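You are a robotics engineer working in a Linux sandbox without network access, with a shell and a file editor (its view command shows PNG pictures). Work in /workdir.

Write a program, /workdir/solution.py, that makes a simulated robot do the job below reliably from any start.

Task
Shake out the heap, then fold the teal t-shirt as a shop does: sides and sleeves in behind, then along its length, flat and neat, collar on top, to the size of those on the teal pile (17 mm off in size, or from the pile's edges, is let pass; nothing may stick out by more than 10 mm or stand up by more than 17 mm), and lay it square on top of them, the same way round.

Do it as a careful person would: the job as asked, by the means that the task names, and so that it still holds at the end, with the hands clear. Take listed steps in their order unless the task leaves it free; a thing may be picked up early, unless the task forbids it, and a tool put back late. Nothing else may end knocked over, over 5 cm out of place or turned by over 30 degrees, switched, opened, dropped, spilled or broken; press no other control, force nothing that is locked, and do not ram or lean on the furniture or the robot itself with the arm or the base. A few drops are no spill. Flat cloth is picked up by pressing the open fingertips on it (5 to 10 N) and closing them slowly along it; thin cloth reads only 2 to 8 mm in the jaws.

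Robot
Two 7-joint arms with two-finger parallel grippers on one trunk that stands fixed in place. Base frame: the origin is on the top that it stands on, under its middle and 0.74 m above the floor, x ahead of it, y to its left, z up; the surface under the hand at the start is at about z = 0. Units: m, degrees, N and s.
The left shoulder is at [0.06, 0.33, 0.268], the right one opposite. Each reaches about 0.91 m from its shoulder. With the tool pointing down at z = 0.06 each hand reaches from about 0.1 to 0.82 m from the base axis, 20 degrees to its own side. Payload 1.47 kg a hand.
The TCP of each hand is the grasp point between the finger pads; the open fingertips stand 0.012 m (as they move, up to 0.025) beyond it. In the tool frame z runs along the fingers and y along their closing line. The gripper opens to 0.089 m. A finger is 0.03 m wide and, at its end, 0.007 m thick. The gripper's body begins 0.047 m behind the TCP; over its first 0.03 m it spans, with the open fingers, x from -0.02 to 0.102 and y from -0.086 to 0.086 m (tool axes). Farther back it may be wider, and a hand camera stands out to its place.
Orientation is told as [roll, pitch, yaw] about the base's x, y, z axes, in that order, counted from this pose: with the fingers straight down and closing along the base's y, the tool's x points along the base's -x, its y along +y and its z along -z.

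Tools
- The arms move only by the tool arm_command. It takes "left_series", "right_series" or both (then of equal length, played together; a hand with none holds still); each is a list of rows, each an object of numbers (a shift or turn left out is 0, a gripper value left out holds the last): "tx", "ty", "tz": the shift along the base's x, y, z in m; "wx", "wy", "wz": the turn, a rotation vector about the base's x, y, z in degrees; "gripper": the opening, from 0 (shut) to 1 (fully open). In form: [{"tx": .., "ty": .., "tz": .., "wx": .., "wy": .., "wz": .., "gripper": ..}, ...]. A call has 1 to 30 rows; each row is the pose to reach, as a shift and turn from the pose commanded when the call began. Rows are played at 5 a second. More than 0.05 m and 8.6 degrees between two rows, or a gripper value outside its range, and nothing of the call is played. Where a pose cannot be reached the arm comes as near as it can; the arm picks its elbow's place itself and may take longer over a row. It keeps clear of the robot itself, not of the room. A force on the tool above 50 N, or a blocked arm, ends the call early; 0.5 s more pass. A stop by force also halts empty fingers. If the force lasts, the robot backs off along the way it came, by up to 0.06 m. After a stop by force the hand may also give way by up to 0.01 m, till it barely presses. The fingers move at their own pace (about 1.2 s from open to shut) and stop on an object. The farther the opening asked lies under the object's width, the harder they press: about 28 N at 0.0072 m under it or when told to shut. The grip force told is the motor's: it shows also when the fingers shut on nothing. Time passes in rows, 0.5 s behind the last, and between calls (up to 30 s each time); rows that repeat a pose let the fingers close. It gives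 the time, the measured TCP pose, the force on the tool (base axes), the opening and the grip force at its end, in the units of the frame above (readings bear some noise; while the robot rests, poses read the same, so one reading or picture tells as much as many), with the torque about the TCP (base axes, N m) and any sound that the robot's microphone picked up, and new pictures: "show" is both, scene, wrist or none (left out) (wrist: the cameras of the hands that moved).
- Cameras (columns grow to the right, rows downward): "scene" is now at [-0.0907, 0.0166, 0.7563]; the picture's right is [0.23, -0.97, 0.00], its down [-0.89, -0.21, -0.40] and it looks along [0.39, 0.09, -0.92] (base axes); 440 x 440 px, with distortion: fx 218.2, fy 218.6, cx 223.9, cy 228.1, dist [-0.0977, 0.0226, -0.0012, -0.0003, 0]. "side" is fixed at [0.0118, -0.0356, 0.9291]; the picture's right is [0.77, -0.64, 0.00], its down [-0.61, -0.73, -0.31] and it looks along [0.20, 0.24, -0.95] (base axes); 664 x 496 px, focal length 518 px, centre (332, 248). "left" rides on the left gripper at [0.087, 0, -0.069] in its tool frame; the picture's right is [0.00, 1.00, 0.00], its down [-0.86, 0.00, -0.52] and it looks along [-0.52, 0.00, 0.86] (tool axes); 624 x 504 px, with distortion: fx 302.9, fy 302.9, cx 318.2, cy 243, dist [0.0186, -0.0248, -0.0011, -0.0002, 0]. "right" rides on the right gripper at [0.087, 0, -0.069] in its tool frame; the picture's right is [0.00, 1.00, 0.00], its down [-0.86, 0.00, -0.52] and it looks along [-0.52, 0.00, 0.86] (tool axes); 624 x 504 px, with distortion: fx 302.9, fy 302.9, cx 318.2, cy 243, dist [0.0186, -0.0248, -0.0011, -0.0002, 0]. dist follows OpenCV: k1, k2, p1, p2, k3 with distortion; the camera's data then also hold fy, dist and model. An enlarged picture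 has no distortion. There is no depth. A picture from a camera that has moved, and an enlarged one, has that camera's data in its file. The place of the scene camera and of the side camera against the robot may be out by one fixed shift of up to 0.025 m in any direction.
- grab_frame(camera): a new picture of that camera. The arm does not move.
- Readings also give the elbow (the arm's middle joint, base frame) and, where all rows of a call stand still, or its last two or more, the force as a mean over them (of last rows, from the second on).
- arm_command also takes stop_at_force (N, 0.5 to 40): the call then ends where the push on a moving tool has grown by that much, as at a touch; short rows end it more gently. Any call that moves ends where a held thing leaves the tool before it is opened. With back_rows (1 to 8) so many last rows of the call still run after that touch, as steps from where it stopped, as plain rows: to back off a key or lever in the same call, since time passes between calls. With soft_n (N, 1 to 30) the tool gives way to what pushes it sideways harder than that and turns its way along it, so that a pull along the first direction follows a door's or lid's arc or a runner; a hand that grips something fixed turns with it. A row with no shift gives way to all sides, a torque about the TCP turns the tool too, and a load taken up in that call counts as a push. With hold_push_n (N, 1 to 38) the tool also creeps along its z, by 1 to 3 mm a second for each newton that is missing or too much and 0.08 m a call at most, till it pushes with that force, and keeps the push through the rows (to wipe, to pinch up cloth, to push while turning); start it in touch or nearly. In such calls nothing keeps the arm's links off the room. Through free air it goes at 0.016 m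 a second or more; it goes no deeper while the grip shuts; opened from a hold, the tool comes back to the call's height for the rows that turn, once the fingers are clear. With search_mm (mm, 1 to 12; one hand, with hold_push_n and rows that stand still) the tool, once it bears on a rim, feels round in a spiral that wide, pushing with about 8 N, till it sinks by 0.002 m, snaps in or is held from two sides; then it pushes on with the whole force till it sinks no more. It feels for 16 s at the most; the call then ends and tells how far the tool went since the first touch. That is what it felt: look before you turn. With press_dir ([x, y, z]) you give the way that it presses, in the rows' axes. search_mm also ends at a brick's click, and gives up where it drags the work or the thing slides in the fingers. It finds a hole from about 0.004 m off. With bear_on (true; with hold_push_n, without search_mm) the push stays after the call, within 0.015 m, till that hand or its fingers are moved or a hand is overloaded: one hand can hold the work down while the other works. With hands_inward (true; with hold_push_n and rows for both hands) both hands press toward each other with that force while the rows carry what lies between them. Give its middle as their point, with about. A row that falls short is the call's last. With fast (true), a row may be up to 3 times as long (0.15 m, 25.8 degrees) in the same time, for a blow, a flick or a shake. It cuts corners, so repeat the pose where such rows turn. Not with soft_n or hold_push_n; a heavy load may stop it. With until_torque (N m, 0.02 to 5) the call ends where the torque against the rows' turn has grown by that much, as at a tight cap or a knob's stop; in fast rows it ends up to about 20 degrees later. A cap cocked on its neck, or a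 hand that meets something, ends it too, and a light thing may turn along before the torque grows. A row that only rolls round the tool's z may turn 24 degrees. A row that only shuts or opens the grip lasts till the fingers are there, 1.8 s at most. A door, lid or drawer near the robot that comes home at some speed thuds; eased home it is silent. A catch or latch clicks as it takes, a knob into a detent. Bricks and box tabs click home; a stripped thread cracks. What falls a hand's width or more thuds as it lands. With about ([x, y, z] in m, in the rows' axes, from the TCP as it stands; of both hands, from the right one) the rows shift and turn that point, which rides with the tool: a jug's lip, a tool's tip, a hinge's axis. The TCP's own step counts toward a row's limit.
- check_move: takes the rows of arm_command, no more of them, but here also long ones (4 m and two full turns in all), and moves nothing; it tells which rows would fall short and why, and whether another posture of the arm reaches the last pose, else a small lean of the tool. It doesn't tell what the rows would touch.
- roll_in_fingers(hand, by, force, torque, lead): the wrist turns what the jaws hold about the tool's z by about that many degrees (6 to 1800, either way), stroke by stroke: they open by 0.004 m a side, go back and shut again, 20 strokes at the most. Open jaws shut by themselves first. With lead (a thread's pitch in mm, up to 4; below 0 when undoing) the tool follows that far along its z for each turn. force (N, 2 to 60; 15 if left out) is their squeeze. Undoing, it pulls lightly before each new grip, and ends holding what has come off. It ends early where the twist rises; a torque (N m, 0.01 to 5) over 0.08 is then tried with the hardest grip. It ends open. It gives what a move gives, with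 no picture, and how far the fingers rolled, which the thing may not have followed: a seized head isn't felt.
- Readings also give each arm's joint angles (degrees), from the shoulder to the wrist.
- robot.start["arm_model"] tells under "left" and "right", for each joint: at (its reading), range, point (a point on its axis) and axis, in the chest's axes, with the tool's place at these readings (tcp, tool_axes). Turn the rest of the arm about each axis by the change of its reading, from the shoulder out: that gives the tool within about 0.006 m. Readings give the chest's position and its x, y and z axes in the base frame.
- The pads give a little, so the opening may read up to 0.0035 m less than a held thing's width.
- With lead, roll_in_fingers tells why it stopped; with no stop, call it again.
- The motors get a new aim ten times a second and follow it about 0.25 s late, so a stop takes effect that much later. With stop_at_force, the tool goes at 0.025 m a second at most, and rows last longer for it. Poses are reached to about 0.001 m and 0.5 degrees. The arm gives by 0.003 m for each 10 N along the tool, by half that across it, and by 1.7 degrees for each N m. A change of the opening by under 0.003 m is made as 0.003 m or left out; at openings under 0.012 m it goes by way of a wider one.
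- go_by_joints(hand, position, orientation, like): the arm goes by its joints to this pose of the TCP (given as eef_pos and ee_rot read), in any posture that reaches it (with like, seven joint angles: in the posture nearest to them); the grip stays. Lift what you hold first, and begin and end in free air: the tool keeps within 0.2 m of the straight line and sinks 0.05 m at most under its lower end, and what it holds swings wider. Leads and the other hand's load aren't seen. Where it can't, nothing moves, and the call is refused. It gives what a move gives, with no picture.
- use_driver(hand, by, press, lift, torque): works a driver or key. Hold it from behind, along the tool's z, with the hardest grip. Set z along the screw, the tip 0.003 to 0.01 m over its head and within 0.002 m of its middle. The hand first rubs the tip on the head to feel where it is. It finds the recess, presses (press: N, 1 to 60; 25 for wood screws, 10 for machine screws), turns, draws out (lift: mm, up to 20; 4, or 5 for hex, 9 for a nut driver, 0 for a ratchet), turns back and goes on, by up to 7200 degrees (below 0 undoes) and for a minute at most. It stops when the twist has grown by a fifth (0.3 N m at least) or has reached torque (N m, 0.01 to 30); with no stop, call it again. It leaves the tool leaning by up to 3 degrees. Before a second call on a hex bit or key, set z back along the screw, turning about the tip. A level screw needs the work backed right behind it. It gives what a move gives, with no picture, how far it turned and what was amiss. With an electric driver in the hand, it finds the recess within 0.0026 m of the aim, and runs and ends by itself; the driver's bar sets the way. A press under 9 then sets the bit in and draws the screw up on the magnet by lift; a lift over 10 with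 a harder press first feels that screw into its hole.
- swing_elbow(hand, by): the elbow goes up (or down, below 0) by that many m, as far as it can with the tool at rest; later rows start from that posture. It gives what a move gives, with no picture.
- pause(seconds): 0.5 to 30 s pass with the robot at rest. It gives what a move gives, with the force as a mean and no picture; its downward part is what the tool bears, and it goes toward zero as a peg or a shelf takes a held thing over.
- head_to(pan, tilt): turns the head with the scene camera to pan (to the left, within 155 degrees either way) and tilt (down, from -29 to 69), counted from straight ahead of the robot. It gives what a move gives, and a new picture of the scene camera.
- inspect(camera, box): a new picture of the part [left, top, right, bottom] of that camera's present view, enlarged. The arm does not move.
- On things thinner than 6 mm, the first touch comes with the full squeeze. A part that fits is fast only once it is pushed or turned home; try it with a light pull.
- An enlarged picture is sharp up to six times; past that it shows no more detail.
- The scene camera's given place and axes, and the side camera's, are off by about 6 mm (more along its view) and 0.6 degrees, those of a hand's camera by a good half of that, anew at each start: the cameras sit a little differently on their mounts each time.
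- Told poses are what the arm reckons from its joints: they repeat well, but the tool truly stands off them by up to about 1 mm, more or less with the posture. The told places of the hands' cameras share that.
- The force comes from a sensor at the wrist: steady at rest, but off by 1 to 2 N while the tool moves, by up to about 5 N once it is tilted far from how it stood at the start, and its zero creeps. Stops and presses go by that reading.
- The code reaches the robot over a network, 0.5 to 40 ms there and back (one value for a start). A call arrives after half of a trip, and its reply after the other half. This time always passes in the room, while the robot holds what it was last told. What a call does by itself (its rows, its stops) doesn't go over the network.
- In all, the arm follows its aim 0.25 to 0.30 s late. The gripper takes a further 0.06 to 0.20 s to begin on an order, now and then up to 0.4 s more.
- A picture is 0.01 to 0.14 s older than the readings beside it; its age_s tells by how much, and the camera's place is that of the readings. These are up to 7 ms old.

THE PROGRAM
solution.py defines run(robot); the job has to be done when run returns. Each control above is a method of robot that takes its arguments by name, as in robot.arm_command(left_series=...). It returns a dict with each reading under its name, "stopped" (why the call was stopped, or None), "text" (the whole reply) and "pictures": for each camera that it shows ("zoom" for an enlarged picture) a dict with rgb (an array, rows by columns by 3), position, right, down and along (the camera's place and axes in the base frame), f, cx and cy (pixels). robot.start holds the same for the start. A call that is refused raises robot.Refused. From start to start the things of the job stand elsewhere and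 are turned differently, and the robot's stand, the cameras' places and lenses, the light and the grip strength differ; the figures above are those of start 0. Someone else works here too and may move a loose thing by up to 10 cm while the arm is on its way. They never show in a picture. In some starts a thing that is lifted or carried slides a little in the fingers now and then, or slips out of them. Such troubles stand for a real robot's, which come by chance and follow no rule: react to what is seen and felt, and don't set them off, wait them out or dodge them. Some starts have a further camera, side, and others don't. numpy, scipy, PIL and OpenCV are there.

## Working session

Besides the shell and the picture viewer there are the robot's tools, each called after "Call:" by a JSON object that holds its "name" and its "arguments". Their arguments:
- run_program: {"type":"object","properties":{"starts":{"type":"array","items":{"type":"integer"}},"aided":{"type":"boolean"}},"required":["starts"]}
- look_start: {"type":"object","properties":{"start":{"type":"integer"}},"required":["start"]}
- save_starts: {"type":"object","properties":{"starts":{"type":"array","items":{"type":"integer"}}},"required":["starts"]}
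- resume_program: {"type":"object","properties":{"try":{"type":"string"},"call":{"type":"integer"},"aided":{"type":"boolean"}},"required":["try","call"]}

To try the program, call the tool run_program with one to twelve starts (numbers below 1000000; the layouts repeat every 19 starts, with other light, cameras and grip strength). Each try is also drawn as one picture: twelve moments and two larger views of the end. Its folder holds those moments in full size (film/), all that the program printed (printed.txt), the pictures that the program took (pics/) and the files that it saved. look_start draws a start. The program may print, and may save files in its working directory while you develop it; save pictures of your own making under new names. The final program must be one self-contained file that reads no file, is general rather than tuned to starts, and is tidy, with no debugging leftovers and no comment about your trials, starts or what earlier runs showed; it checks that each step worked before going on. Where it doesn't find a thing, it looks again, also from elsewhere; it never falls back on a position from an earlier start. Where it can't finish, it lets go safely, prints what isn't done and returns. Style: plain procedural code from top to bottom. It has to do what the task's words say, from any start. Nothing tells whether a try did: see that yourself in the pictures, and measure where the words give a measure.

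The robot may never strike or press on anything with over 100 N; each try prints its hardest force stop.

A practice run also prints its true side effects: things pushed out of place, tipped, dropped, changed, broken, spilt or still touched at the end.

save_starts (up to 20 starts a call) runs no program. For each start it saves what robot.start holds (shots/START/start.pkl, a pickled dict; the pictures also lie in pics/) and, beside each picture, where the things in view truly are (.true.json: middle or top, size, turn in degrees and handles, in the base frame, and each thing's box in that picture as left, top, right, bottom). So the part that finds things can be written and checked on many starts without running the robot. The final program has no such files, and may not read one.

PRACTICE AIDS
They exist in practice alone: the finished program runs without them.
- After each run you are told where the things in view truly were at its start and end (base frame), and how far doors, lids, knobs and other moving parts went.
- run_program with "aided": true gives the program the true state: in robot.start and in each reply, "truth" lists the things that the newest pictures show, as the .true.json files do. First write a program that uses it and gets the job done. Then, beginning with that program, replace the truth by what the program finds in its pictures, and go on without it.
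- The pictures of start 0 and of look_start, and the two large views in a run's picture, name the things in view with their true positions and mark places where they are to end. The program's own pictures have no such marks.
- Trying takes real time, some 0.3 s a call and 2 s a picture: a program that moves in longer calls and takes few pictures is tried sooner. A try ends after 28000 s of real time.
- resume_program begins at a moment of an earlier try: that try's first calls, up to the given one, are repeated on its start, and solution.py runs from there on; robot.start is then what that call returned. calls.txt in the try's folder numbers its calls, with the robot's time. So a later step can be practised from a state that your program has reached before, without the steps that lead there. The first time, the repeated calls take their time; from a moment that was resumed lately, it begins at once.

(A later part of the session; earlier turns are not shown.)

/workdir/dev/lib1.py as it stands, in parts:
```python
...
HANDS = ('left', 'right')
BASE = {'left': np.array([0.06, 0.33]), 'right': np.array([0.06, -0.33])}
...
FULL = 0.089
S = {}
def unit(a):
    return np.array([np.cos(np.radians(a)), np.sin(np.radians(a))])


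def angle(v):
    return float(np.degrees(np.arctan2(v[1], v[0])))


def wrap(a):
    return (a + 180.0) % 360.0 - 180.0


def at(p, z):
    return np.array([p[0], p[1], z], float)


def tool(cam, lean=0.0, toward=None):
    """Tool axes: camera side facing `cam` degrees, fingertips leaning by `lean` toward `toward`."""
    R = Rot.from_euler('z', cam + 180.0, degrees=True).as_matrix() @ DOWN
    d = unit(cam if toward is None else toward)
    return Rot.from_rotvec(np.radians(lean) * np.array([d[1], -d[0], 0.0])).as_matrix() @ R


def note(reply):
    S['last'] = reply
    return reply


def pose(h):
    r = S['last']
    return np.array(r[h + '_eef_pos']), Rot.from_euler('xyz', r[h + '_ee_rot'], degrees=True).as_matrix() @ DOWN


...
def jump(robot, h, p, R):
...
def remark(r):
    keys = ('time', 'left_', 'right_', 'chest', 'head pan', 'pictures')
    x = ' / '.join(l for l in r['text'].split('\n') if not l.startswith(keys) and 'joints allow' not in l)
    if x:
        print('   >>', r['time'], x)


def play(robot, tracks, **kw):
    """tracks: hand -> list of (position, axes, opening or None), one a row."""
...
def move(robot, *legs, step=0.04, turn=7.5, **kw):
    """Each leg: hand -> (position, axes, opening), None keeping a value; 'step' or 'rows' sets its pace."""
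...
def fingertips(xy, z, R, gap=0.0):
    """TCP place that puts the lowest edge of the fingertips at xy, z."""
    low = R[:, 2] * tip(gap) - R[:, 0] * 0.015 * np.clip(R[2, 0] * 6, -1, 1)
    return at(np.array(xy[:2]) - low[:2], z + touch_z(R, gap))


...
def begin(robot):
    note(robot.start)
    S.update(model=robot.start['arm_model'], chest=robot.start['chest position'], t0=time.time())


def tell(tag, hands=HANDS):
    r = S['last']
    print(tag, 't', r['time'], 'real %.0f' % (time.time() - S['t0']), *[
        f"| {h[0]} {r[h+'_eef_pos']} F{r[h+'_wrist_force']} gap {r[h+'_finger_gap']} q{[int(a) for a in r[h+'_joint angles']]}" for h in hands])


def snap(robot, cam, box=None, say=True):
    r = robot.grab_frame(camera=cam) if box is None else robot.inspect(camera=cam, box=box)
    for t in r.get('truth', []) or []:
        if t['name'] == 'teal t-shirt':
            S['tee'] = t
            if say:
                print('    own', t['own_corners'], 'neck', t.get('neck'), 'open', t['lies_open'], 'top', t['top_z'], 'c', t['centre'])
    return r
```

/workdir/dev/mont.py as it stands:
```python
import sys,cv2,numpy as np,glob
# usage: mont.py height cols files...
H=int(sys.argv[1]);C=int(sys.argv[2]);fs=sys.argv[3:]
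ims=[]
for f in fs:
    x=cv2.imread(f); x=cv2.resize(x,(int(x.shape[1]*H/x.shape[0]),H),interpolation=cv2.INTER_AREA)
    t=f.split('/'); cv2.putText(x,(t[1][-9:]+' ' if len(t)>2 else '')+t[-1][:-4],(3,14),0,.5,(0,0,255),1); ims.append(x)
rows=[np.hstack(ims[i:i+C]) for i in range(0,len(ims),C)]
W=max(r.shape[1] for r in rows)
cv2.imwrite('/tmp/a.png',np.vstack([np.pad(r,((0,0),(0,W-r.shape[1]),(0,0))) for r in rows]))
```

View /tmp/a.png

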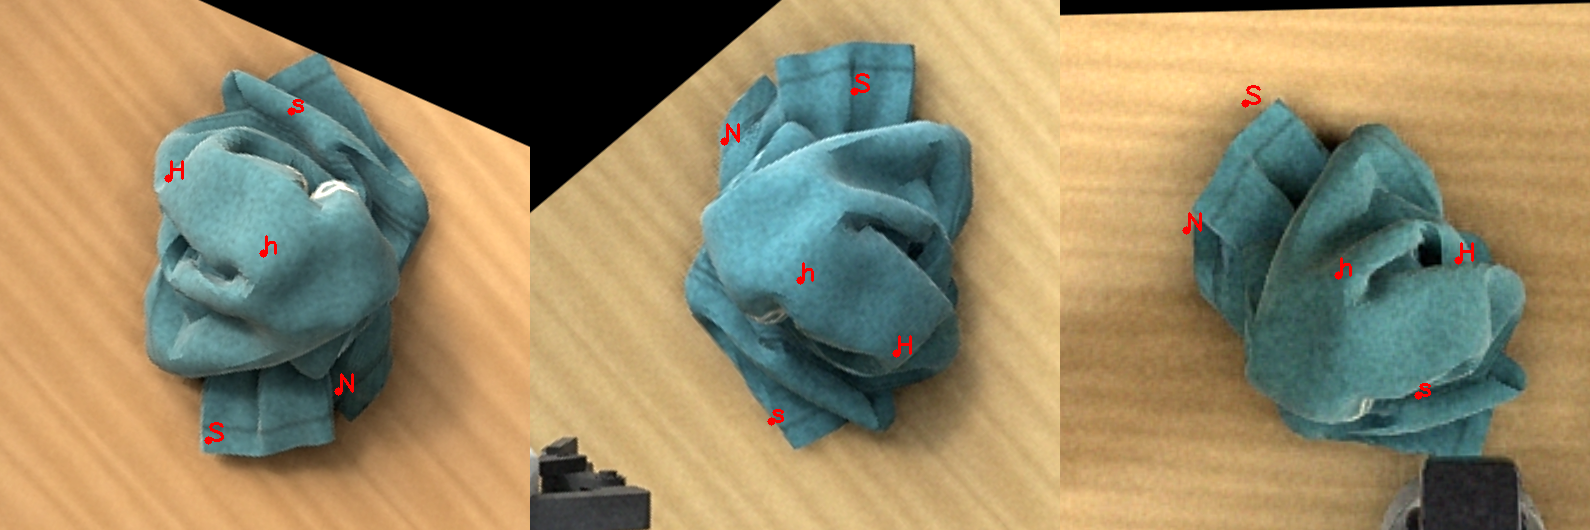

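```bash
cd /workdir; python3 - <<'E'
s=open('dev/lib1.py').read()
s=s.replace("        print('   >>', r['time'], x)","        log('   >>', r['time'], x)").replace("    print(tag, 't'","    log(tag, 't'").replace("print('    own'","log('    own'")
s+='''

def log(*a):
    with open('log.txt', 'a') as f:
        print(*a, file=f)


# ---- seeing
RES = 0.002
X0, Y0, NX, NY = 1.15, 1.1, 750, 900
GRID = np.stack(np.meshgrid(X0 - RES * np.arange(NX), Y0 - RES * np.arange(NY), indexing='ij'), -1)


def to_px(p):
    p = np.asarray(p, float)
    return np.stack([(Y0 - p[..., 1]) / RES, (X0 - p[..., 0]) / RES], -1)


def to_xy(c):
    c = np.asarray(c, float)
    return np.stack([X0 - RES * c[..., 1], Y0 - RES * c[..., 0]], -1)


def project(pic, P):
    d = np.asarray(P, float) - pic['position']
    z = d @ pic['along']
    x, y = d @ pic['right'] / np.maximum(z, 1e-3), d @ pic['down'] / np.maximum(z, 1e-3)
    r2 = x * x + y * y
    if pic.get('dist') is not None:
        k1, k2, p1, p2, k3 = pic['dist']
        s = 1 + k1 * r2 + k2 * r2 ** 2 + k3 * r2 ** 3
        x, y = x * s + 2 * p1 * x * y + p2 * (r2 + 2 * x * x), y * s + p1 * (r2 + 2 * y * y) + 2 * p2 * x * y
    uv = np.stack([pic['f'] * x + pic['cx'], pic.get('fy', pic['f']) * y + pic['cy']], -1)
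    return np.where(((z < 0.01) | (r2 > 2.6))[..., None], -1e4, uv)


def warp(pic, image, z=0.0):
    uv = project(pic, np.dstack([GRID, np.full((NX, NY), z)])).astype(np.float32)
    return cv2.remap(image, uv[..., 0], uv[..., 1], cv2.INTER_LINEAR)


def tealness(rgb):
    r, g, b = cv2.GaussianBlur(rgb.astype(np.float32), (0, 0), 0.8).transpose(2, 0, 1)
    return (np.minimum(g, 1.25 * b) - r) / (g + r + 20)


def outline(mask, near=None):
    m = cv2.morphologyEx(mask.astype(np.uint8), cv2.MORPH_OPEN, np.ones((3, 3), np.uint8))
    cs = [c for c in cv2.findContours(m, cv2.RETR_EXTERNAL, cv2.CHAIN_APPROX_NONE)[0] if cv2.contourArea(c) * RES ** 2 > 0.005]
    if not cs:
        return None
    c = max(cs, key=lambda c: cv2.pointPolygonTest(c, tuple(map(float, to_px(near))), True))
    return to_xy(c[:, 0])


def view_pose(h, target, height=0.5, lean=31.0, cam=None, ahead=0.27):
    cam = angle(np.array(target[:2]) - BASE[h]) if cam is None else cam
    R = tool(cam, lean)
    eye = at(np.array(target[:2]) - ahead * height * unit(cam), height)
    return eye - R @ [0.087, 0, -0.069], R


def look(robot, h, near, name, z=0.002):
    pic = snap(robot, h)['pictures'][h]
    t = warp(pic, tealness(pic['rgb']), z)
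    c = outline(t > 0.06, near)
    im = warp(pic, pic['rgb'], z)[..., ::-1].copy()
    if c is not None:
        m = to_px((c.max(0) + c.min(0)) / 2).astype(int)
        for p in S.get('tee', {}).get('own_corners', []):
            cv2.circle(im, tuple(map(int, np.round(to_px(p[:2])))), 1, (0, 0, 255), -1)
        im = np.pad(im, ((200, 200), (200, 200), (0, 0)))[m[1] + 40:m[1] + 360, m[0] + 40:m[0] + 360]
    S['n'] = S.get('n', 0) + 1
    cv2.imwrite('m%02d_%s.png' % (S['n'], name), im)
    return c


def grasp_axes(h, p, along, lean=None):
    """Tool axes with the fingers' width along `along` (either way), leaning out where the reach asks for it."""
    d = np.array(p[:2]) - BASE[h]
    az = angle(d)
    cam = along if abs(wrap(along - az)) <= 90 else along + 180
    if lean is None:
        lean = np.clip((np.linalg.norm(d) - 0.64) * 260, 0, 45)
    return tool(cam, lean * np.cos(np.radians(cam - az)) ** 0, cam if lean and abs(wrap(cam - az)) < 60 else az)


def press_pinch(robot, spots, gap, z=0.0, hover=0.06):
    """spots: hand -> (xy, axes)."""
    move(robot, {h: (fingertips(p, hover, R, gap), R, gap) for h, (p, R) in spots.items()},
         {h: (fingertips(p, z + 0.012, R, gap), R, gap) for h, (p, R) in spots.items()},
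         dict({h: (fingertips(p, z, R, gap), R, gap) for h, (p, R) in spots.items()}, rows=2))
    tell('pressed', list(spots))
    play(robot, {h: [(fingertips(p, z + 0.0002 * i, R, g), R, g) for i, g in enumerate(list(np.linspace(gap, 0, 5)[1:]) + [0, 0])] for h, (p, R) in spots.items()})
    tell('pinched', list(spots))
'''
open('dev/lib1.py','w').write(s)
E
cat > dev/unf1.py <<'E'

def hold(m, d, w, z, Rs):
    return {h: (fingertips(m + s * w * d, z, Rs[h]), Rs[h], None) for h, s in zip(HANDS, (1, -1))}


def carry_axes(h, p, z, cam):
    r = np.linalg.norm(p - BASE[h]); az = angle(p - BASE[h])
    lean = max(np.clip((r - 0.62) * 260, 0, 55), np.clip((z - 0.30) * 300, 0, 50) * np.clip((r - 0.2) / 0.2, 0, 1))
    return tool(cam, lean, az)


def held(m, d, w, z, cams):
    return hold(m, d, w, z, {h: carry_axes(h, m + s * w * d, z, cams[h]) for h, s in zip(HANDS, (1, -1))})


def cam_of(h):
    R = pose(h)[1]
    swing = Rot.align_vectors([[0, 0, -1.0]], [R[:, 2]])[0].as_matrix()
    return angle((swing @ R)[:, 0])


def tip_xy(h):
    p, R = pose(h)
    return (p + 0.025 * R[:, 2])[:2]


def shake_lay(robot, C, way, w=None, L=0.36):
    e = np.array([1.0, 0]); d = np.array([0, 1.0])
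    turn = wrap(90 - angle(tip_xy('left') - tip_xy('right')))
    cams = {h: cam_of(h) + turn for h in HANDS}
    for h, s in zip(HANDS, (1, -1)):
        az = angle(C + s * 0.2 * d - BASE[h]); cams[h] = az + np.clip(wrap(cams[h] - az), -110, 110)
    H = 0.44
    w0 = min(np.linalg.norm(tip_xy('left') - tip_xy('right')) / 2, 0.17 if w is None else w)
    move(robot, {h: (pose(h)[0] + [0, 0, 0.08], None, None) for h in HANDS}, held(C, d, w0, 0.3, cams), held(C, d, w0, H, cams), step=0.048); tell('up')
    if w is None:
        w = w0
        while w < 0.3:
            w += 0.012
            move(robot, held(C, d, w, H, cams))
            f = (S['last']['right_wrist_force'][1] - S['last']['left_wrist_force'][1]) / 2
            log('stretch', round(w, 3), f)
            if f > 1.6: break
        w -= 0.004
    snap(robot, 'scene')
    legs = []
    for k in range(2):
        legs += [held(C + 0.05 * e, d, w, H - 0.05, cams), {'rows': 1}, held(C - 0.05 * e, d, w, H, cams), {'rows': 1}]
    move(robot, *legs, step=0.14, turn=24, fast=True); tell('shaken')
    snap(robot, 'scene')
    a = C - way * 0.23 * e; b = C + way * 0.22 * e
    move(robot, held(a, d, w, H, cams), held(a + (b - a) * 0.15, d, w, L - 0.03, cams), held(a + (b - a) * 0.5, d, w, 0.14, cams), held(a + (b - a) * 0.8, d, w, 0.04, cams), held(b, d, w, 0.01, cams), step=0.045); tell('laid')
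    move(robot, {h: (None, None, 0.04) for h in HANDS})
    move(robot, {h: (pose(h)[0] + [0, 0, 0.08], None, None) for h in HANDS})


def park(h):
    p = BASE[h] + 0.4 * unit(20 if h == 'left' else 0)
    return at(p, 0.3), tool(angle(p - BASE[h]), 10), FULL


def overview(robot, C, name):
    move(robot, {'left': (*view_pose('left', C), FULL), 'right': park('right')}, step=0.048)
    return look(robot, 'left', C, name)


def unfold(robot):
    t = [x for x in robot.start['truth'] if x['name'] == 'teal t-shirt'][0]
    c = np.array(t['centre'][:2]); A = c[0] < 0.3
    C = np.array([0.42, 0.0]) if A else np.array([0.45, 0.36])
    jump(robot, 'right', *park('right')[:2])
    jump(robot, 'left', *view_pose('left', c, 0.42, 15, cam=-60 if A else None, ahead=-0.1)); tell('l')
    note(robot.head_to(pan=0 if A else 25, tilt=52))
    o = look(robot, 'left', c, 'heap'); c = (o.max(0) + o.min(0)) / 2
    D = np.linalg.norm(o[:, None] - o[None], axis=2); i, j = np.unravel_index(D.argmax(), D.shape)
    p = max((o[i], o[j]), key=lambda p: np.linalg.norm(p - BASE['right']))
    q = o[np.linalg.norm(o - p, axis=1) < 0.035].mean(0); d = (c - q) / np.linalg.norm(c - q); q = q + 0.01 * d
    R = grasp_axes('left', q, angle(d))
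    move(robot, {'left': (fingertips(q, 0.15, R), R, 0.035)}, step=0.048)
    press_pinch(robot, {'left': (q, R)}, 0.035)
    goal = np.array([0.52, 0.3]) if A else np.array([0.62, 0.55])
    R2 = tool(cam_of('left') + wrap(angle(goal - c) - angle(-d)) * 0.5)
    vp = view_pose('right', c + 0.3 * (goal - c), 0.42, 31 if A else 40, ahead=0.1 if A else 0.3)
    move(robot, {'left': (fingertips(q - 0.03 * d, 0.04, R), R, None)}, {'left': (fingertips(goal, 0.06, R2), R2, None)}, {'right': (*vp, FULL)}); tell('dragged')
    o = look(robot, 'right', (c + goal) / 2, 'dragged')
    p = o[np.linalg.norm(o - goal, axis=1).argmax()]
    q = o[np.linalg.norm(o - p, axis=1) < 0.035].mean(0); d = (goal - q) / np.linalg.norm(goal - q); q = q + 0.01 * d
    R = grasp_axes('right', q, angle(d))
    move(robot, {'right': (fingertips(q, 0.15, R), R, 0.035)}, step=0.048)
    press_pinch(robot, {'right': (q, R)}, 0.035)
    shake_lay(robot, C, -1 if A else 1)
    o = overview(robot, C, 'first')
    return C, o
E
cat dev/lib1.py dev/unf1.py > solution.py; cat >> solution.py <<'E'
def run(robot):
    begin(robot)
    C,o=unfold(robot)
    tell('end')
E
```

```text
(no output)
```

Call:
{"name": "run_program", "arguments": {"starts": [0,3,1,2,5,10], "aided": true}}

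```text
start 0: the program ran to its end; ended at 54 s after 29 calls; force stops 0; side effects: none; picture: runs/006_start0/film.png
truly, at the start (base frame, m): teal t-shirt middle [0.169, 0.057, 0.032], its own corners (two of the hem, then the upper outer ends) [[0.165, 0.136, 0.001], [0.174, 0.064, 0.001], [0.071, 0.008, 0.001], [0.246, 0.112, 0.001]], the middle of its top edge [0.147, -0.027, 0.005], 20% lying open
truly, at the end (base frame, m): teal t-shirt middle [0.352, 0.003, 0.023], its own corners (two of the hem, then the upper outer ends) [[0.364, 0.18, 0.002], [0.362, -0.093, 0.001], [0.375, -0.243, 0.002], [0.341, 0.182, 0.019]], the middle of its top edge [0.395, -0.012, 0.006], 25% lying open

start 3: the program ran to its end; ended at 51 s after 28 calls; force stops 0; side effects: none; picture: runs/006_start3/film.png
truly, at the start (base frame, m): teal t-shirt middle [0.151, 0.063, 0.032], its own corners (two of the hem, then the upper outer ends) [[0.155, -0.016, 0.001], [0.146, 0.056, 0.001], [0.249, 0.112, 0.001], [0.074, 0.008, 0.001]], the middle of its top edge [0.173, 0.147, 0.005], 20% lying open; folded teal t-shirt middle [0.089, 0.508, 0.031], turned -95.0 degrees
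truly, at the end (base frame, m): teal t-shirt middle [0.394, -0.083, 0.021], its own corners (two of the hem, then the upper outer ends) [[0.378, -0.163, 0.001], [0.368, 0.095, 0.002], [0.401, 0.115, 0.003], [0.399, -0.342, 0.014]], the middle of its top edge [0.345, -0.095, 0.017], 28% lying open

start 1: the program ran to its end; ended at 53 s after 29 calls; force stops 0; side effects: none; picture: runs/006_start1/film.png
truly, at the start (base frame, m): teal t-shirt middle [0.485, 0.274, 0.032], its own corners (two of the hem, then the upper outer ends) [[0.538, 0.333, 0.001], [0.493, 0.276, 0.001], [0.381, 0.309, 0.001], [0.578, 0.259, 0.001]], the middle of its top edge [0.41, 0.231, 0.005], 20% lying open; folded teal t-shirt middle [0.264, -0.012, 0.031], turned 64.0 degrees; folded teal t-shirt middle [0.25, -0.012, 0.01], turned 61.0 degrees
truly, at the end (base frame, m): teal t-shirt middle [0.33, 0.182, 0.026], its own corners (two of the hem, then the upper outer ends) [[0.366, 0.29, 0.002], [0.344, 0.027, 0.046], [0.286, 0.015, 0.051], [0.378, 0.378, 0.001]], the middle of its top edge [0.375, 0.147, 0.009], 29% lying open; folded teal t-shirt middle [0.264, -0.012, 0.031], turned 64.0 degrees; folded teal t-shirt middle [0.25, -0.012, 0.01], turned 61.0 degrees

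start 2: the program ran to its end; ended at 43 s after 25 calls; force stops 0; side effects: none; picture: runs/006_start2/film.png
truly, at the start (base frame, m): teal t-shirt middle [0.476, 0.292, 0.032], its own corners (two of the hem, then the upper outer ends) [[0.424, 0.232, 0.001], [0.468, 0.29, 0.001], [0.581, 0.257, 0.001], [0.383, 0.307, 0.001]], the middle of its top edge [0.551, 0.335, 0.005], 20% lying open; folded teal t-shirt middle [0.222, -0.096, 0.031], turned 59.0 degrees; folded teal t-shirt middle [0.206, -0.097, 0.01], turned 57.0 degrees
truly, at the end (base frame, m): teal t-shirt middle [0.352, 0.419, 0.011], its own corners (two of the hem, then the upper outer ends) [[0.455, 0.276, 0.002], [0.388, 0.548, 0.002], [0.314, 0.65, 0.012], [0.3, 0.213, 0.009]], the middle of its top edge [0.368, 0.446, 0.004], 45% lying open; folded teal t-shirt middle [0.222, -0.096, 0.031], turned 59.0 degrees; folded teal t-shirt middle [0.206, -0.097, 0.01], turned 57.0 degrees

start 5: the program ran to its end; ended at 53 s after 29 calls; force stops 0; side effects: pressed on window with the arm or base; picture: runs/006_start5/film.png
truly, at the start (base frame, m): teal t-shirt middle [0.169, 0.057, 0.032], its own corners (two of the hem, then the upper outer ends) [[0.165, 0.136, 0.001], [0.174, 0.064, 0.001], [0.071, 0.008, 0.001], [0.246, 0.112, 0.001]], the middle of its top edge [0.147, -0.027, 0.005], 20% lying open
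truly, at the end (base frame, m): teal t-shirt middle [0.356, 0.01, 0.02], its own corners (two of the hem, then the upper outer ends) [[0.351, 0.168, 0.002], [0.36, -0.103, 0.001], [0.4, -0.222, 0.004], [0.314, 0.204, 0.009]], the middle of its top edge [0.411, 0.005, 0.006], 26% lying open

start 10: the program ran to its end; ended at 50 s after 28 calls; force stops 1, the hardest at 50 N; side effects: none; picture: runs/006_start10/film.png
truly, at the start (base frame, m): teal t-shirt middle [0.151, 0.063, 0.032], its own corners (two of the hem, then the upper outer ends) [[0.155, -0.016, 0.001], [0.146, 0.056, 0.001], [0.249, 0.112, 0.001], [0.074, 0.008, 0.001]], the middle of its top edge [0.173, 0.147, 0.005], 20% lying open; folded teal t-shirt middle [0.14, 0.526, 0.031], turned -96.0 degrees; folded teal t-shirt middle [0.149, 0.524, 0.01], turned -98.0 degrees
truly, at the end (base frame, m): teal t-shirt middle [0.384, 0.132, 0.02], its own corners (two of the hem, then the upper outer ends) [[0.386, -0.009, 0.002], [0.373, 0.259, 0.002], [0.372, 0.354, 0.007], [0.364, -0.097, 0.001]], the middle of its top edge [0.354, 0.133, 0.037], 28% lying open
```

```bash
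cd /workdir; for s in 0 1 2 3 5 10; do echo == $s; grep -v own runs/006_start$s/log.txt | sed -E 's/ q\[[^]]*\]//g; s/hardest press.*//; s/approached as far as the arm can//' | grep -E ">>|pinched|pressed|stretch|end" | cut -c1-170 | grep -vE '>> [0-9.]+ $' | tr '\n' ';' | cut -c1-1300; echo; done; python3 dev/mont.py 300 6 runs/006_start{0,1,2,3,5,10}/m*.png
```

```text
== 0
pressed t 13.7 real 14 | l [0.251, 0.1173, 0.0281] F[-2.6, 2.3, 14.4] gap 0.036;pinched t 21.1 real 69 | l [0.2509, 0.1176, 0.0285] F[-2.6, 2.8, 21.8] gap 0.0079;pressed t 29.9 real 134 | r [0.3399, 0.1134, 0.0268] F[-1.3, -2.3, 9.6] gap 0.0347;pinched t 32.4 real 157 | r [0.3409, 0.1148, 0.0271] F[0.8, 0.0, 9.6] gap 0.0036;stretch 0.141 0.7000000000000001;stretch 0.153 0.95;stretch 0.165 1.1;stretch 0.177 0.5;stretch 0.189 0.8999999999999999;stretch 0.201 1.05;stretch 0.213 1.25;stretch 0.225 2.0;   >> 47.9 the right forearm leant on something, up to 55 N / stops so far: 1 / stopped in row 1 (right hand): the arm was blocked (forearm on something outside); the com;   >> 49.2 stops so far: 1;   >> 50.4 stops so far: 1;   >> 54.2 stops so far: 1;end t 54.2 real 286 | l [0.292, 0.1177, 0.3953] F[0.8, -1.1, 0.0] gap 0.0888 | r [0.4596, -0.3301, 0.2996] F[-0.1, 0.0, 0.0] gap 0.0888;

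== 1
pressed t 13.1 real 17 | l [0.5855, 0.2608, 0.028] F[-1.2, 1.0, 8.4] gap 0.0356;pinched t 20.2 real 60 | l [0.5861, 0.2623, 0.0296] F[1.2, 2.3, 11.7] gap 0.0083;pressed t 30.2 real 126 | r [0.5606, 0.2932, 0.0291] F[-0.3, -0.4, 3.2] gap 0.0347;pinched t 33.1 real 148 | r [0.5606, 0.2905, 0.0294] F[-0.1, 0.6, 2.7] gap 0.0036;stretch 0.135 0.15;stretch 0.147 0.25;stretch 0.159 0.25;stretch 0.171 0.05;stretch 0.183 0.4;stretch 0.195 0.5;stretch 0.207 1.05;stretch 0.219 3.0;   >> 47.2 the left wrist leant on something, up to 48 N / ;   >> 49.0 the left wrist leant on something, up to 16 N / ;   >> 49.8 the left wrist leant on something, up to 26 N / ;   >> 52.8 the left forearm leant on something, up to 70 N / ;end t 52.8 real 268 | l [0.299, 0.4548, 0.4246] F[0.1, 0.2, 0.2] gap 0.0888 | r [0.3843, -0.1004, 0.3829] F[0.0, 0.0, 0.3] gap 0.0888;

== 2
pressed t 12.5 real 12 | l [0.5823, 0.2571, 0.0272] F[-0.6, 1.1, 6.6] gap 0.0357;pinched t 15.5 real 27 | l [0.5821, 0.2558, 0.0284] F[0.1, 1.2, 10.4] gap 0.0037;pressed t 25.7 real 83 | r [0.4361, 0.2791, 0.03] F[-0.6, -1.0, 4.9] gap 0.0347;pinched t 28.1 real 99 | r [0.4339, 0.2772, 0.0301] F[-0.4, 1.1, 5.0] gap 0.0044;stretch 0.171 0.75;stretch 0.183 1.05;stretch 0.195 1.05;stretch 0.207 1.7;   >> 38.2 the left wrist leant on something, up to 37 N / stops so far: 1 / stopped in row 3 (left hand): the arm was blocked; the commanded pose is now the measured one;   >> 39.6 the left wrist leant on something, up to 10 N / stops so far: 1;   >> 40.5 the left wrist leant on something, up to 22 N / stops so far: 2 / stopped in row 2 (left hand): the arm was blocked; the commanded pose is now the measured one;   >> 43.1 the left forearm leant on something, up to 70 N / ;end t 43.1 real 194 | l [0.314, 0.4825, 0.4396] F[-0.5, -1.2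, 0.3] gap 0.0887 | r [0.3771, -0.0286, 0.4071] F[0.1, -0.1, 0.1] gap 0.0887;

== 3
pressed t 14.1 real 20 | l [0.2479, 0.1074, 0.0279] F[-2.9, 2.2, 15.3] gap 0.0356;pinched t 17.0 real 38 | l [0.2486, 0.1074, 0.0287] F[-1.8, 3.8, 23.2] gap 0.0032;pressed t 26.3 real 92 | r [0.1501, 0.1166, 0.0269] F[-1.0, -1.1, 8.8] gap 0.0348;pinched t 29.1 real 109 | r [0.1522, 0.1176, 0.027] F[0.3, -1.5, 11.6] gap 0.0036;stretch 0.182 0.15000000000000002;stretch 0.194 0.6;stretch 0.206 0.6000000000000001;stretch 0.218 0.35;stretch 0.23 0.55;stretch 0.242 0.8;stretch 0.254 2.5;   >> 44.7 the right forearm leant on something, up to 144 N / ;   >> 46.0 the right forearm leant on something, up to 13 N / ;end t 51.4 real 246 | l [0.2919, 0.1184, 0.3952] F[0.0, -0.4, 0.5] gap 0.0888 | r [0.4599, -0.3304, 0.2986] F[-0.2, -0.3, -0.3] gap 0.0888;

== 5
pressed t 13.6 real 14 | l [0.2552, 0.1158, 0.028] F[-1.6, 2.3, 14.5] gap 0.036;pinched t 16.6 real 32 | l [0.2548, 0.1158, 0.0282] F[-2.1, 3.9, 20.2] gap 0.0036;pressed t 26.8 real 98 | r [0.3353, 0.1028, 0.0267] F[-1.0, -1.6, 8.0] gap 0.0351;pinched t 29.8 real 117 | r [0.3361, 0.1031, 0.0268] F[1.1, 0.3, 6.9] gap 0.0036;stretch 0.147 0.4;stretch 0.159 0.15000000000000002;stretch 0.171 0.25;stretch 0.183 0.2;stretch 0.195 0.44999999999999996;stretch 0.207 0.7;stretch 0.219 0.95;stretch 0.231 2.35;   >> 46.5 the right forearm leant on something, up to 191 N / ;end t 53.0 real 261 | l [0.2908, 0.1174, 0.3958] F[0.1, 0.0, -0.3] gap 0.0888 | r [0.4601, -0.3309, 0.2993] F[-0.3, -0.1, 0.1] gap 0.0888;

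== 10
pressed t 13.1 real 13 | l [0.2496, 0.1064, 0.0278] F[-2.9, 2.0, 15.6] gap 0.036;   >> 16.7 stops so far: 1, the hardest at 50 N / stopped in row 4 (left hand): the force on the tool passed its limit at 50 N (the readings are from after the stop); the;pinched t 16.7 real 33 | l [0.2502, 0.1064, 0.0285] F[0.9, -0.5, 6.8] gap 0.0032;   >> 21.7 stops so far: 1, the hardest at 50 N;   >> 23.8 stops so far: 1, the hardest at 50 N;   >> 25.7 stops so far: 1, the hardest at 50 N;pressed t 25.7 real 84 | r [0.1537, 0.1185, 0.0268] F[-0.8, -1.6, 9.9] gap 0.0352;   >> 28.5 stops so far: 1, the hardest at 50 N;pinched t 28.5 real 102 | r [0.1547, 0.1179, 0.0269] F[1.0, -0.1, 10.6] gap 0.0036;   >> 32.6 stops so far: 1, the hardest at 50 N;   >> 33.4 stops so far: 1, the hardest at 50 N;stretch 0.182 0.3;   >> 34.1 stops so far: 1, the hardest at 50 N;stretch 0.194 0.5;   >> 34.9 stops so far: 1, the hardest at 50 N;stretch 0.206 0.45;   >> 35.6 stops so far: 1, the hardest at 50 N;stretch 0.218 0.4;   >> 36.4 stops so far: 1, the hardest at 50 N;stretch 0.23 0.65;   >> 37.2 stops so far: 1, the hardest at 50 N;stretch 0.242 0.8999999999999999;   >> 37.9 stops so far: 1, the hardest at 50 N;stretch 0.254 2.45;   >> 40.1 stops so far: 1, the hardest at 50 N;   >> 43.5 the right forearm leant 
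```

View /tmp/a.png

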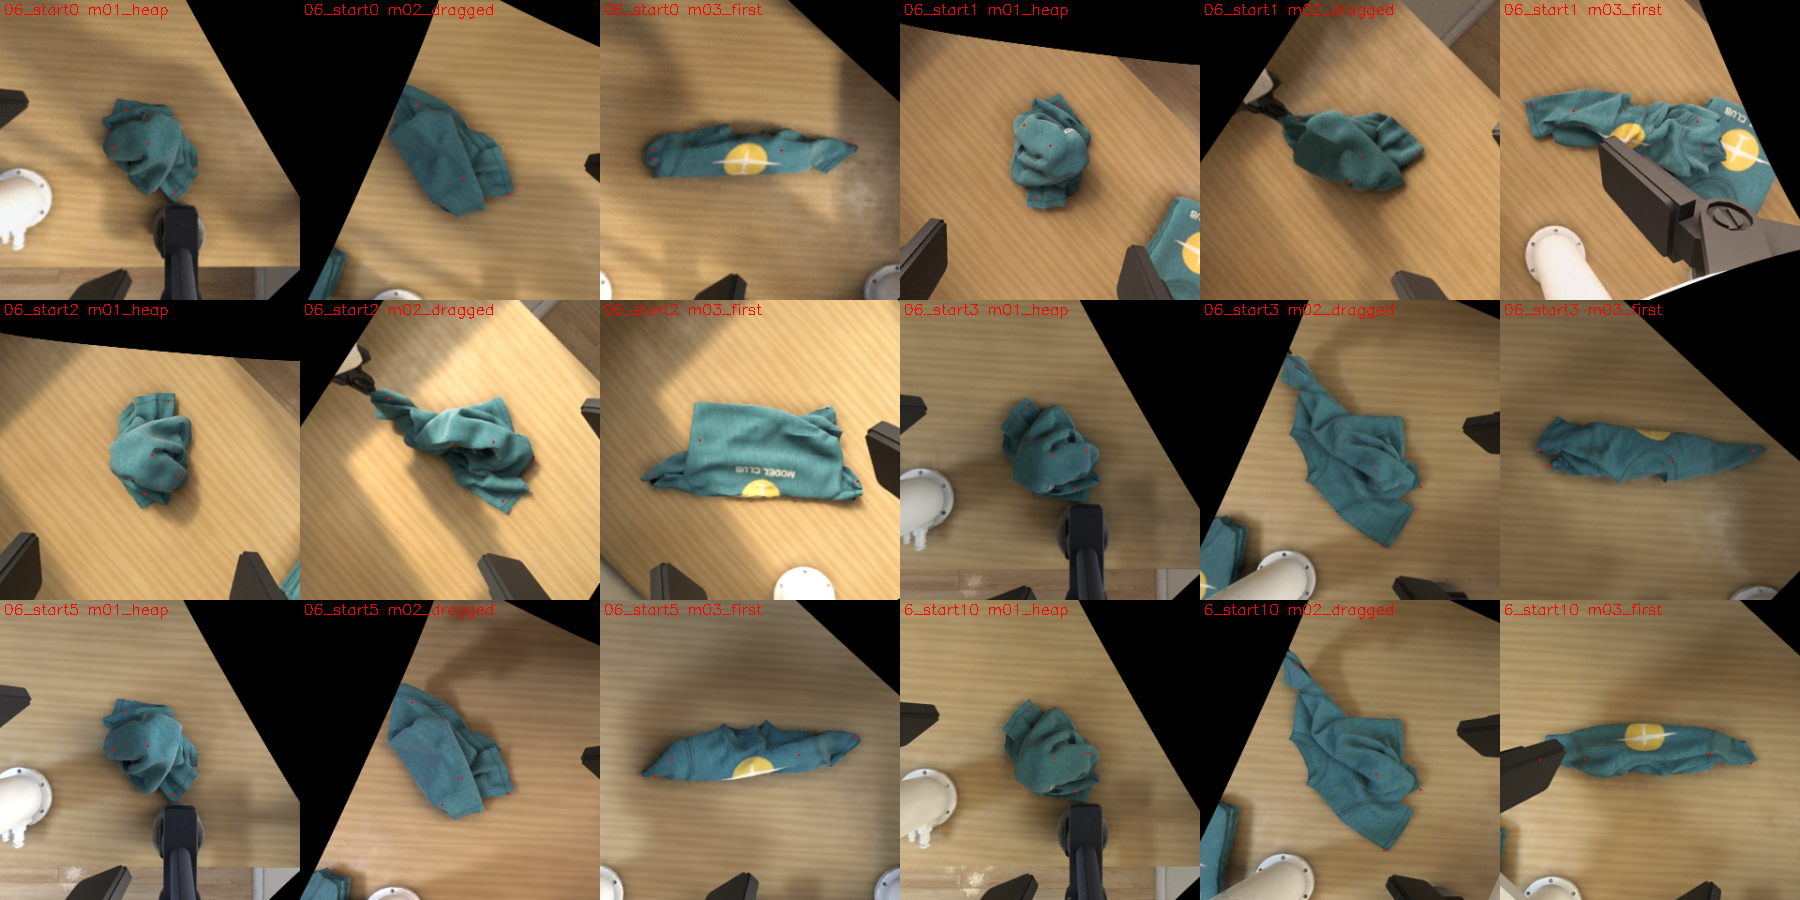

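```bash
cd /workdir; for s in 0 3 2; do echo == $s; grep -E "^(l |dragged|up|shaken|laid)" runs/006_start$s/log.txt | sed -E 's/ F\[[^]]*\]//g; s/gap [0-9.]*//g; s/real [0-9]*//' ; done; python3 dev/mont.py 440 4 $(ls runs/006_start3/pics/*scene.png | tail -2) runs/006_start3/film/09* runs/006_start2/film/09*
```

```text
== 0
l t 7.2  | l [0.157, 0.0779, 0.3305]  q[69, -55, 1, 146, -1, 74, 10] | r [0.4598, -0.3294, 0.2996]  q[0, -23, 0, 130, 0, 62, 0]
dragged t 26.2  | l [0.5184, 0.3025, 0.0777]  q[11, 11, -8, 130, 2, 37, 35] | r [0.2339, 0.0576, 0.3164]  q[39, -35, 23, 143, 23, 40, -17]
up t 36.2  | l [0.4006, 0.1236, 0.4655]  q[22, -44, 5, 132, 6, 49, 102] | r [0.4016, -0.1265, 0.462]  q[12, -45, 11, 133, 14, 50, -69]
shaken t 44.7  | l [0.3576, 0.2206, 0.4662]  q[20, -47, 0, 125, 0, 74, 96] | r [0.3592, -0.2119, 0.4672]  q[8, -47, 6, 124, 7, 75, -75]
laid t 47.9  | l [0.3589, 0.2204, 0.4663]  q[98, -65, -25, 120, -48, 101, 142] | r [0.3609, -0.2138, 0.4678]  q[68, -52, -20, 122, -30, 84, -40]
== 3
l t 7.1  | l [0.1385, 0.0839, 0.3303]  q[73, -57, 1, 147, -2, 75, 14] | r [0.46, -0.3303, 0.2998]  q[0, -23, 0, 130, 0, 62, 0]
dragged t 22.0  | l [0.5182, 0.3018, 0.0774]  q[15, 11, -12, 129, 3, 39, 31] | r [0.2313, 0.0588, 0.3165]  q[39, -35, 23, 143, 23, 40, -17]
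up t 33.4  | l [0.4032, 0.162, 0.4677]  q[24, -46, 1, 133, 0, 52, 115] | r [0.4026, -0.1639, 0.4629]  q[10, -47, 10, 133, 12, 53, -73]
shaken t 41.0  | l [0.3584, 0.2437, 0.4679]  q[20, -47, -1, 124, -3, 78, 109] | r [0.3592, -0.2425, 0.4666]  q[7, -47, 4, 124, 4, 77, -78]
laid t 44.7  | l [0.3596, 0.2435, 0.4671]  q[92, -63, -25, 119, -46, 102, 151] | r [0.3608, -0.2453, 0.4701]  q[63, -53, -19, 121, -29, 87, -44]
== 2
l t 6.9  | l [0.4521, 0.2938, 0.3306]  q[4, -28, 1, 131, 0, 62, 0] | r [0.4599, -0.3299, 0.2998]  q[0, -23, 0, 130, 0, 62, 0]
dragged t 21.9  | l [0.6164, 0.5474, 0.0783]  q[-12, 34, -10, 94, 8, 52, -6] | r [0.4394, 0.2468, 0.3108]  q[30, 18, 28, 99, -18, 25, 11]
up t 31.5  | l [0.4406, 0.5225, 0.469]  q[-10, -38, -11, 128, -13, 47, 37] | r [0.4382, 0.198, 0.4654]  q[21, 6, 35, 90, -7, 42, -30]
shaken t 37.1  | l [0.3917, 0.5637, 0.47]  q[-14, -43, -13, 130, -18, 50, 33] | r [0.3864, 0.1565, 0.4703]  q[12, -9, 39, 103, 9, 42, -39]
laid t 38.2  | l [0.3351, 0.5643, 0.4656]  q[-14, -47, -14, 127, -18, 65, 28] | r [0.326, 0.1549, 0.4702]  q[17, -17, 37, 109, 19, 43, -41]
```

View /tmp/a.png

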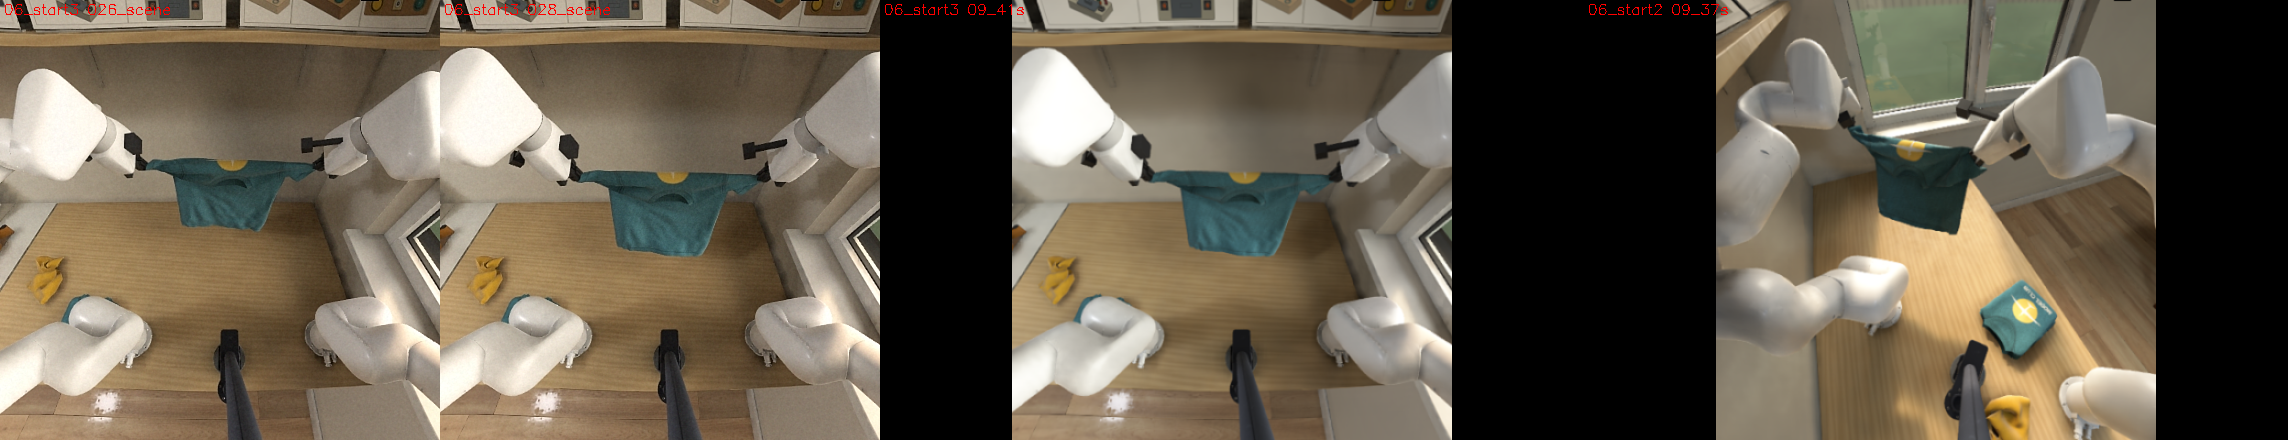

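```bash
cd /workdir
cat > dev/arm.py <<'E'

LEANS = np.radians(np.arange(-40, 71, 2.0))


def room_xy(P):
    """Distance from the long wall and from the table's end by the window."""
    n, d_wall, d_end = S['room']
    return d_wall - P[..., :2] @ n, d_end - P[..., :2] @ np.array([n[1], -n[0]])


def skeleton(h, xy, z, lean):
    """Balls (centres, radii) along the arm with its elbow on top, and how far the wrist is from the shoulder."""
    d = np.asarray(xy, float)[..., :2] - BASE[h]
    r = np.linalg.norm(d, axis=-1)
    out = d / r[..., None]
    t = np.sin(lean) - 1j * np.cos(lean)
    T = r + 1j * (z - 0.268) + 0 * t
    W = T - 0.272 * t - 0.076j * t
    D = np.abs(W)
    E = 0.2977 * W / D * np.exp(1j * np.arccos(np.clip((0.2977 ** 2 + D * D - 0.3512 ** 2) / (2 * 0.2977 * D), -1, 1)))
    f = (W - E) / np.abs(W - E) * np.exp(-1j * np.radians(12.75))
    chain = np.stack([T - 0.02 * t, T - 0.11 * t, T - 0.19 * t, T - 0.272 * t, W, W - 0.09 * f, W - 0.18 * f, W - 0.27 * f,
                      E, 0.65 * E, 0.3 * E, 0 * E, 0 * E - 0.11j, 0 * E - 0.21j], -1)
    P = np.concatenate([BASE[h] + chain.real[..., None] * out[..., None, :], chain.imag[..., None] + 0.268], -1)
    return P, D, W.real


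RADII = np.array([0.03, 0.075, 0.06, 0.055, 0.055, 0.05, 0.05, 0.05, 0.075, 0.07, 0.09, 0.09, 0.065, 0.065])


def slack(h, xy, z, lean):
    """Least room (m) that this posture leaves to the arm's limits, the walls, the shelf and the mast."""
    P, D, wrist_out = skeleton(h, xy, z, lean)
    a, b = room_xy(P)
    shelf = np.hypot(np.maximum(a - 0.24, 0), np.maximum(0.70 - P[..., 2], 0))
    mast = np.hypot(np.maximum(P[..., 0] - np.where(P[..., 2] < 0.2, 0.05, 0.0), 0) + np.maximum(-0.08 - P[..., 0], 0), P[..., 1]) - 0.035
    gaps = np.minimum(np.minimum(a, b + 0.08), np.minimum(shelf, mast)) - RADII
    own = np.linalg.norm(P[..., :4, None, :] - P[..., None, 11:, :], axis=-1) - RADII[:4, None] - RADII[11:]
    return np.minimum.reduce([gaps[..., :11].min(-1), own.min((-1, -2)) + 0.02, 0.635 - D, D - 0.185, wrist_out - 0.08])


def lean_for(h, xy, z):
    s = slack(h, np.array(xy[:2], float), z, LEANS)
    k = np.argmin(np.abs(LEANS) * 0.01 + np.maximum(0.025 - s, 0))
    return float(np.degrees(LEANS[k])), float(s[k])


def held_pose(h, xy, z, cam, gap=None):
    lean, s = lean_for(h, xy, z)
    if s < 0: log('   !! tight', h, np.round(xy, 3), z, lean, round(s, 3))
    R = tool(cam, lean, angle(np.array(xy[:2]) - BASE[h]))
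    return fingertips(xy, z, R), R, gap


def pinch_axes(h, xy, along):
    """Tool axes with the fingers' width along `along` (either way) and both fingertips level."""
    az = angle(np.array(xy[:2]) - BASE[h])
    cam = along if abs(wrap(along - az)) <= 90 else along + 180
    lean = lean_for(h, xy, 0.0)[0]
    return tool(cam, np.clip(lean / max(np.cos(np.radians(cam - az)), 0.5), -35, 45))


def cam_of(h):
    R = pose(h)[1]
    swing = Rot.align_vectors([[0, 0, -1.0]], [R[:, 2]])[0].as_matrix()
    return angle((swing @ R)[:, 0])


def tip_of(h):
    p, R = pose(h)
    return p + 0.025 * R[:, 2]


def set_room(A):
    S['room'] = (np.array([1.0, 0]), 0.73, 0.45) if A else (np.array([-0.747, 0.664]), 0.417, 1.05)
E
cd dev; cat lib1.py arm.py > /tmp/t.py; cat >> /tmp/t.py <<'E'
rows=[]
for A in (1,0):
    set_room(A); ims=[]
    for h in HANDS:
        for z in (0.0,0.35,0.47):
            g=GRID[::10,::10]
            s=np.stack([slack(h,g,z,l) for l in LEANS]); k=np.argmin(np.abs(LEANS)[:,None,None]*0.01+np.maximum(0.025-s,0),0); b=np.take_along_axis(s,k[None],0)[0]
            im=cv2.applyColorMap((k*255/len(LEANS)).astype('u1'),cv2.COLORMAP_JET); im[b<0.01]//=2; im[b<0]=0
            a_,b_=room_xy(g); im[(a_<0)|(a_>.81)|(b_<0)|(b_>1.4)]+=40
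            im=cv2.resize(im,None,fx=3.4,fy=3.4,interpolation=0)
            for x in np.arange(0,1,.2): r=int((X0-x)/.02*3.4); im[r]|=90
            for y in np.arange(-.6,1,.2): r=int((Y0-y)/.02*3.4); im[:,r]|=90
            cv2.putText(im,f'{h} {z}',(3,14),0,.5,(255,255,255)); ims.append(im)
    rows.append(np.hstack(ims))
cv2.imwrite('/tmp/a.png',np.vstack(rows))
E
python3 /tmp/t.py 2>&1 | tail -3
```

```text
(no output)
```

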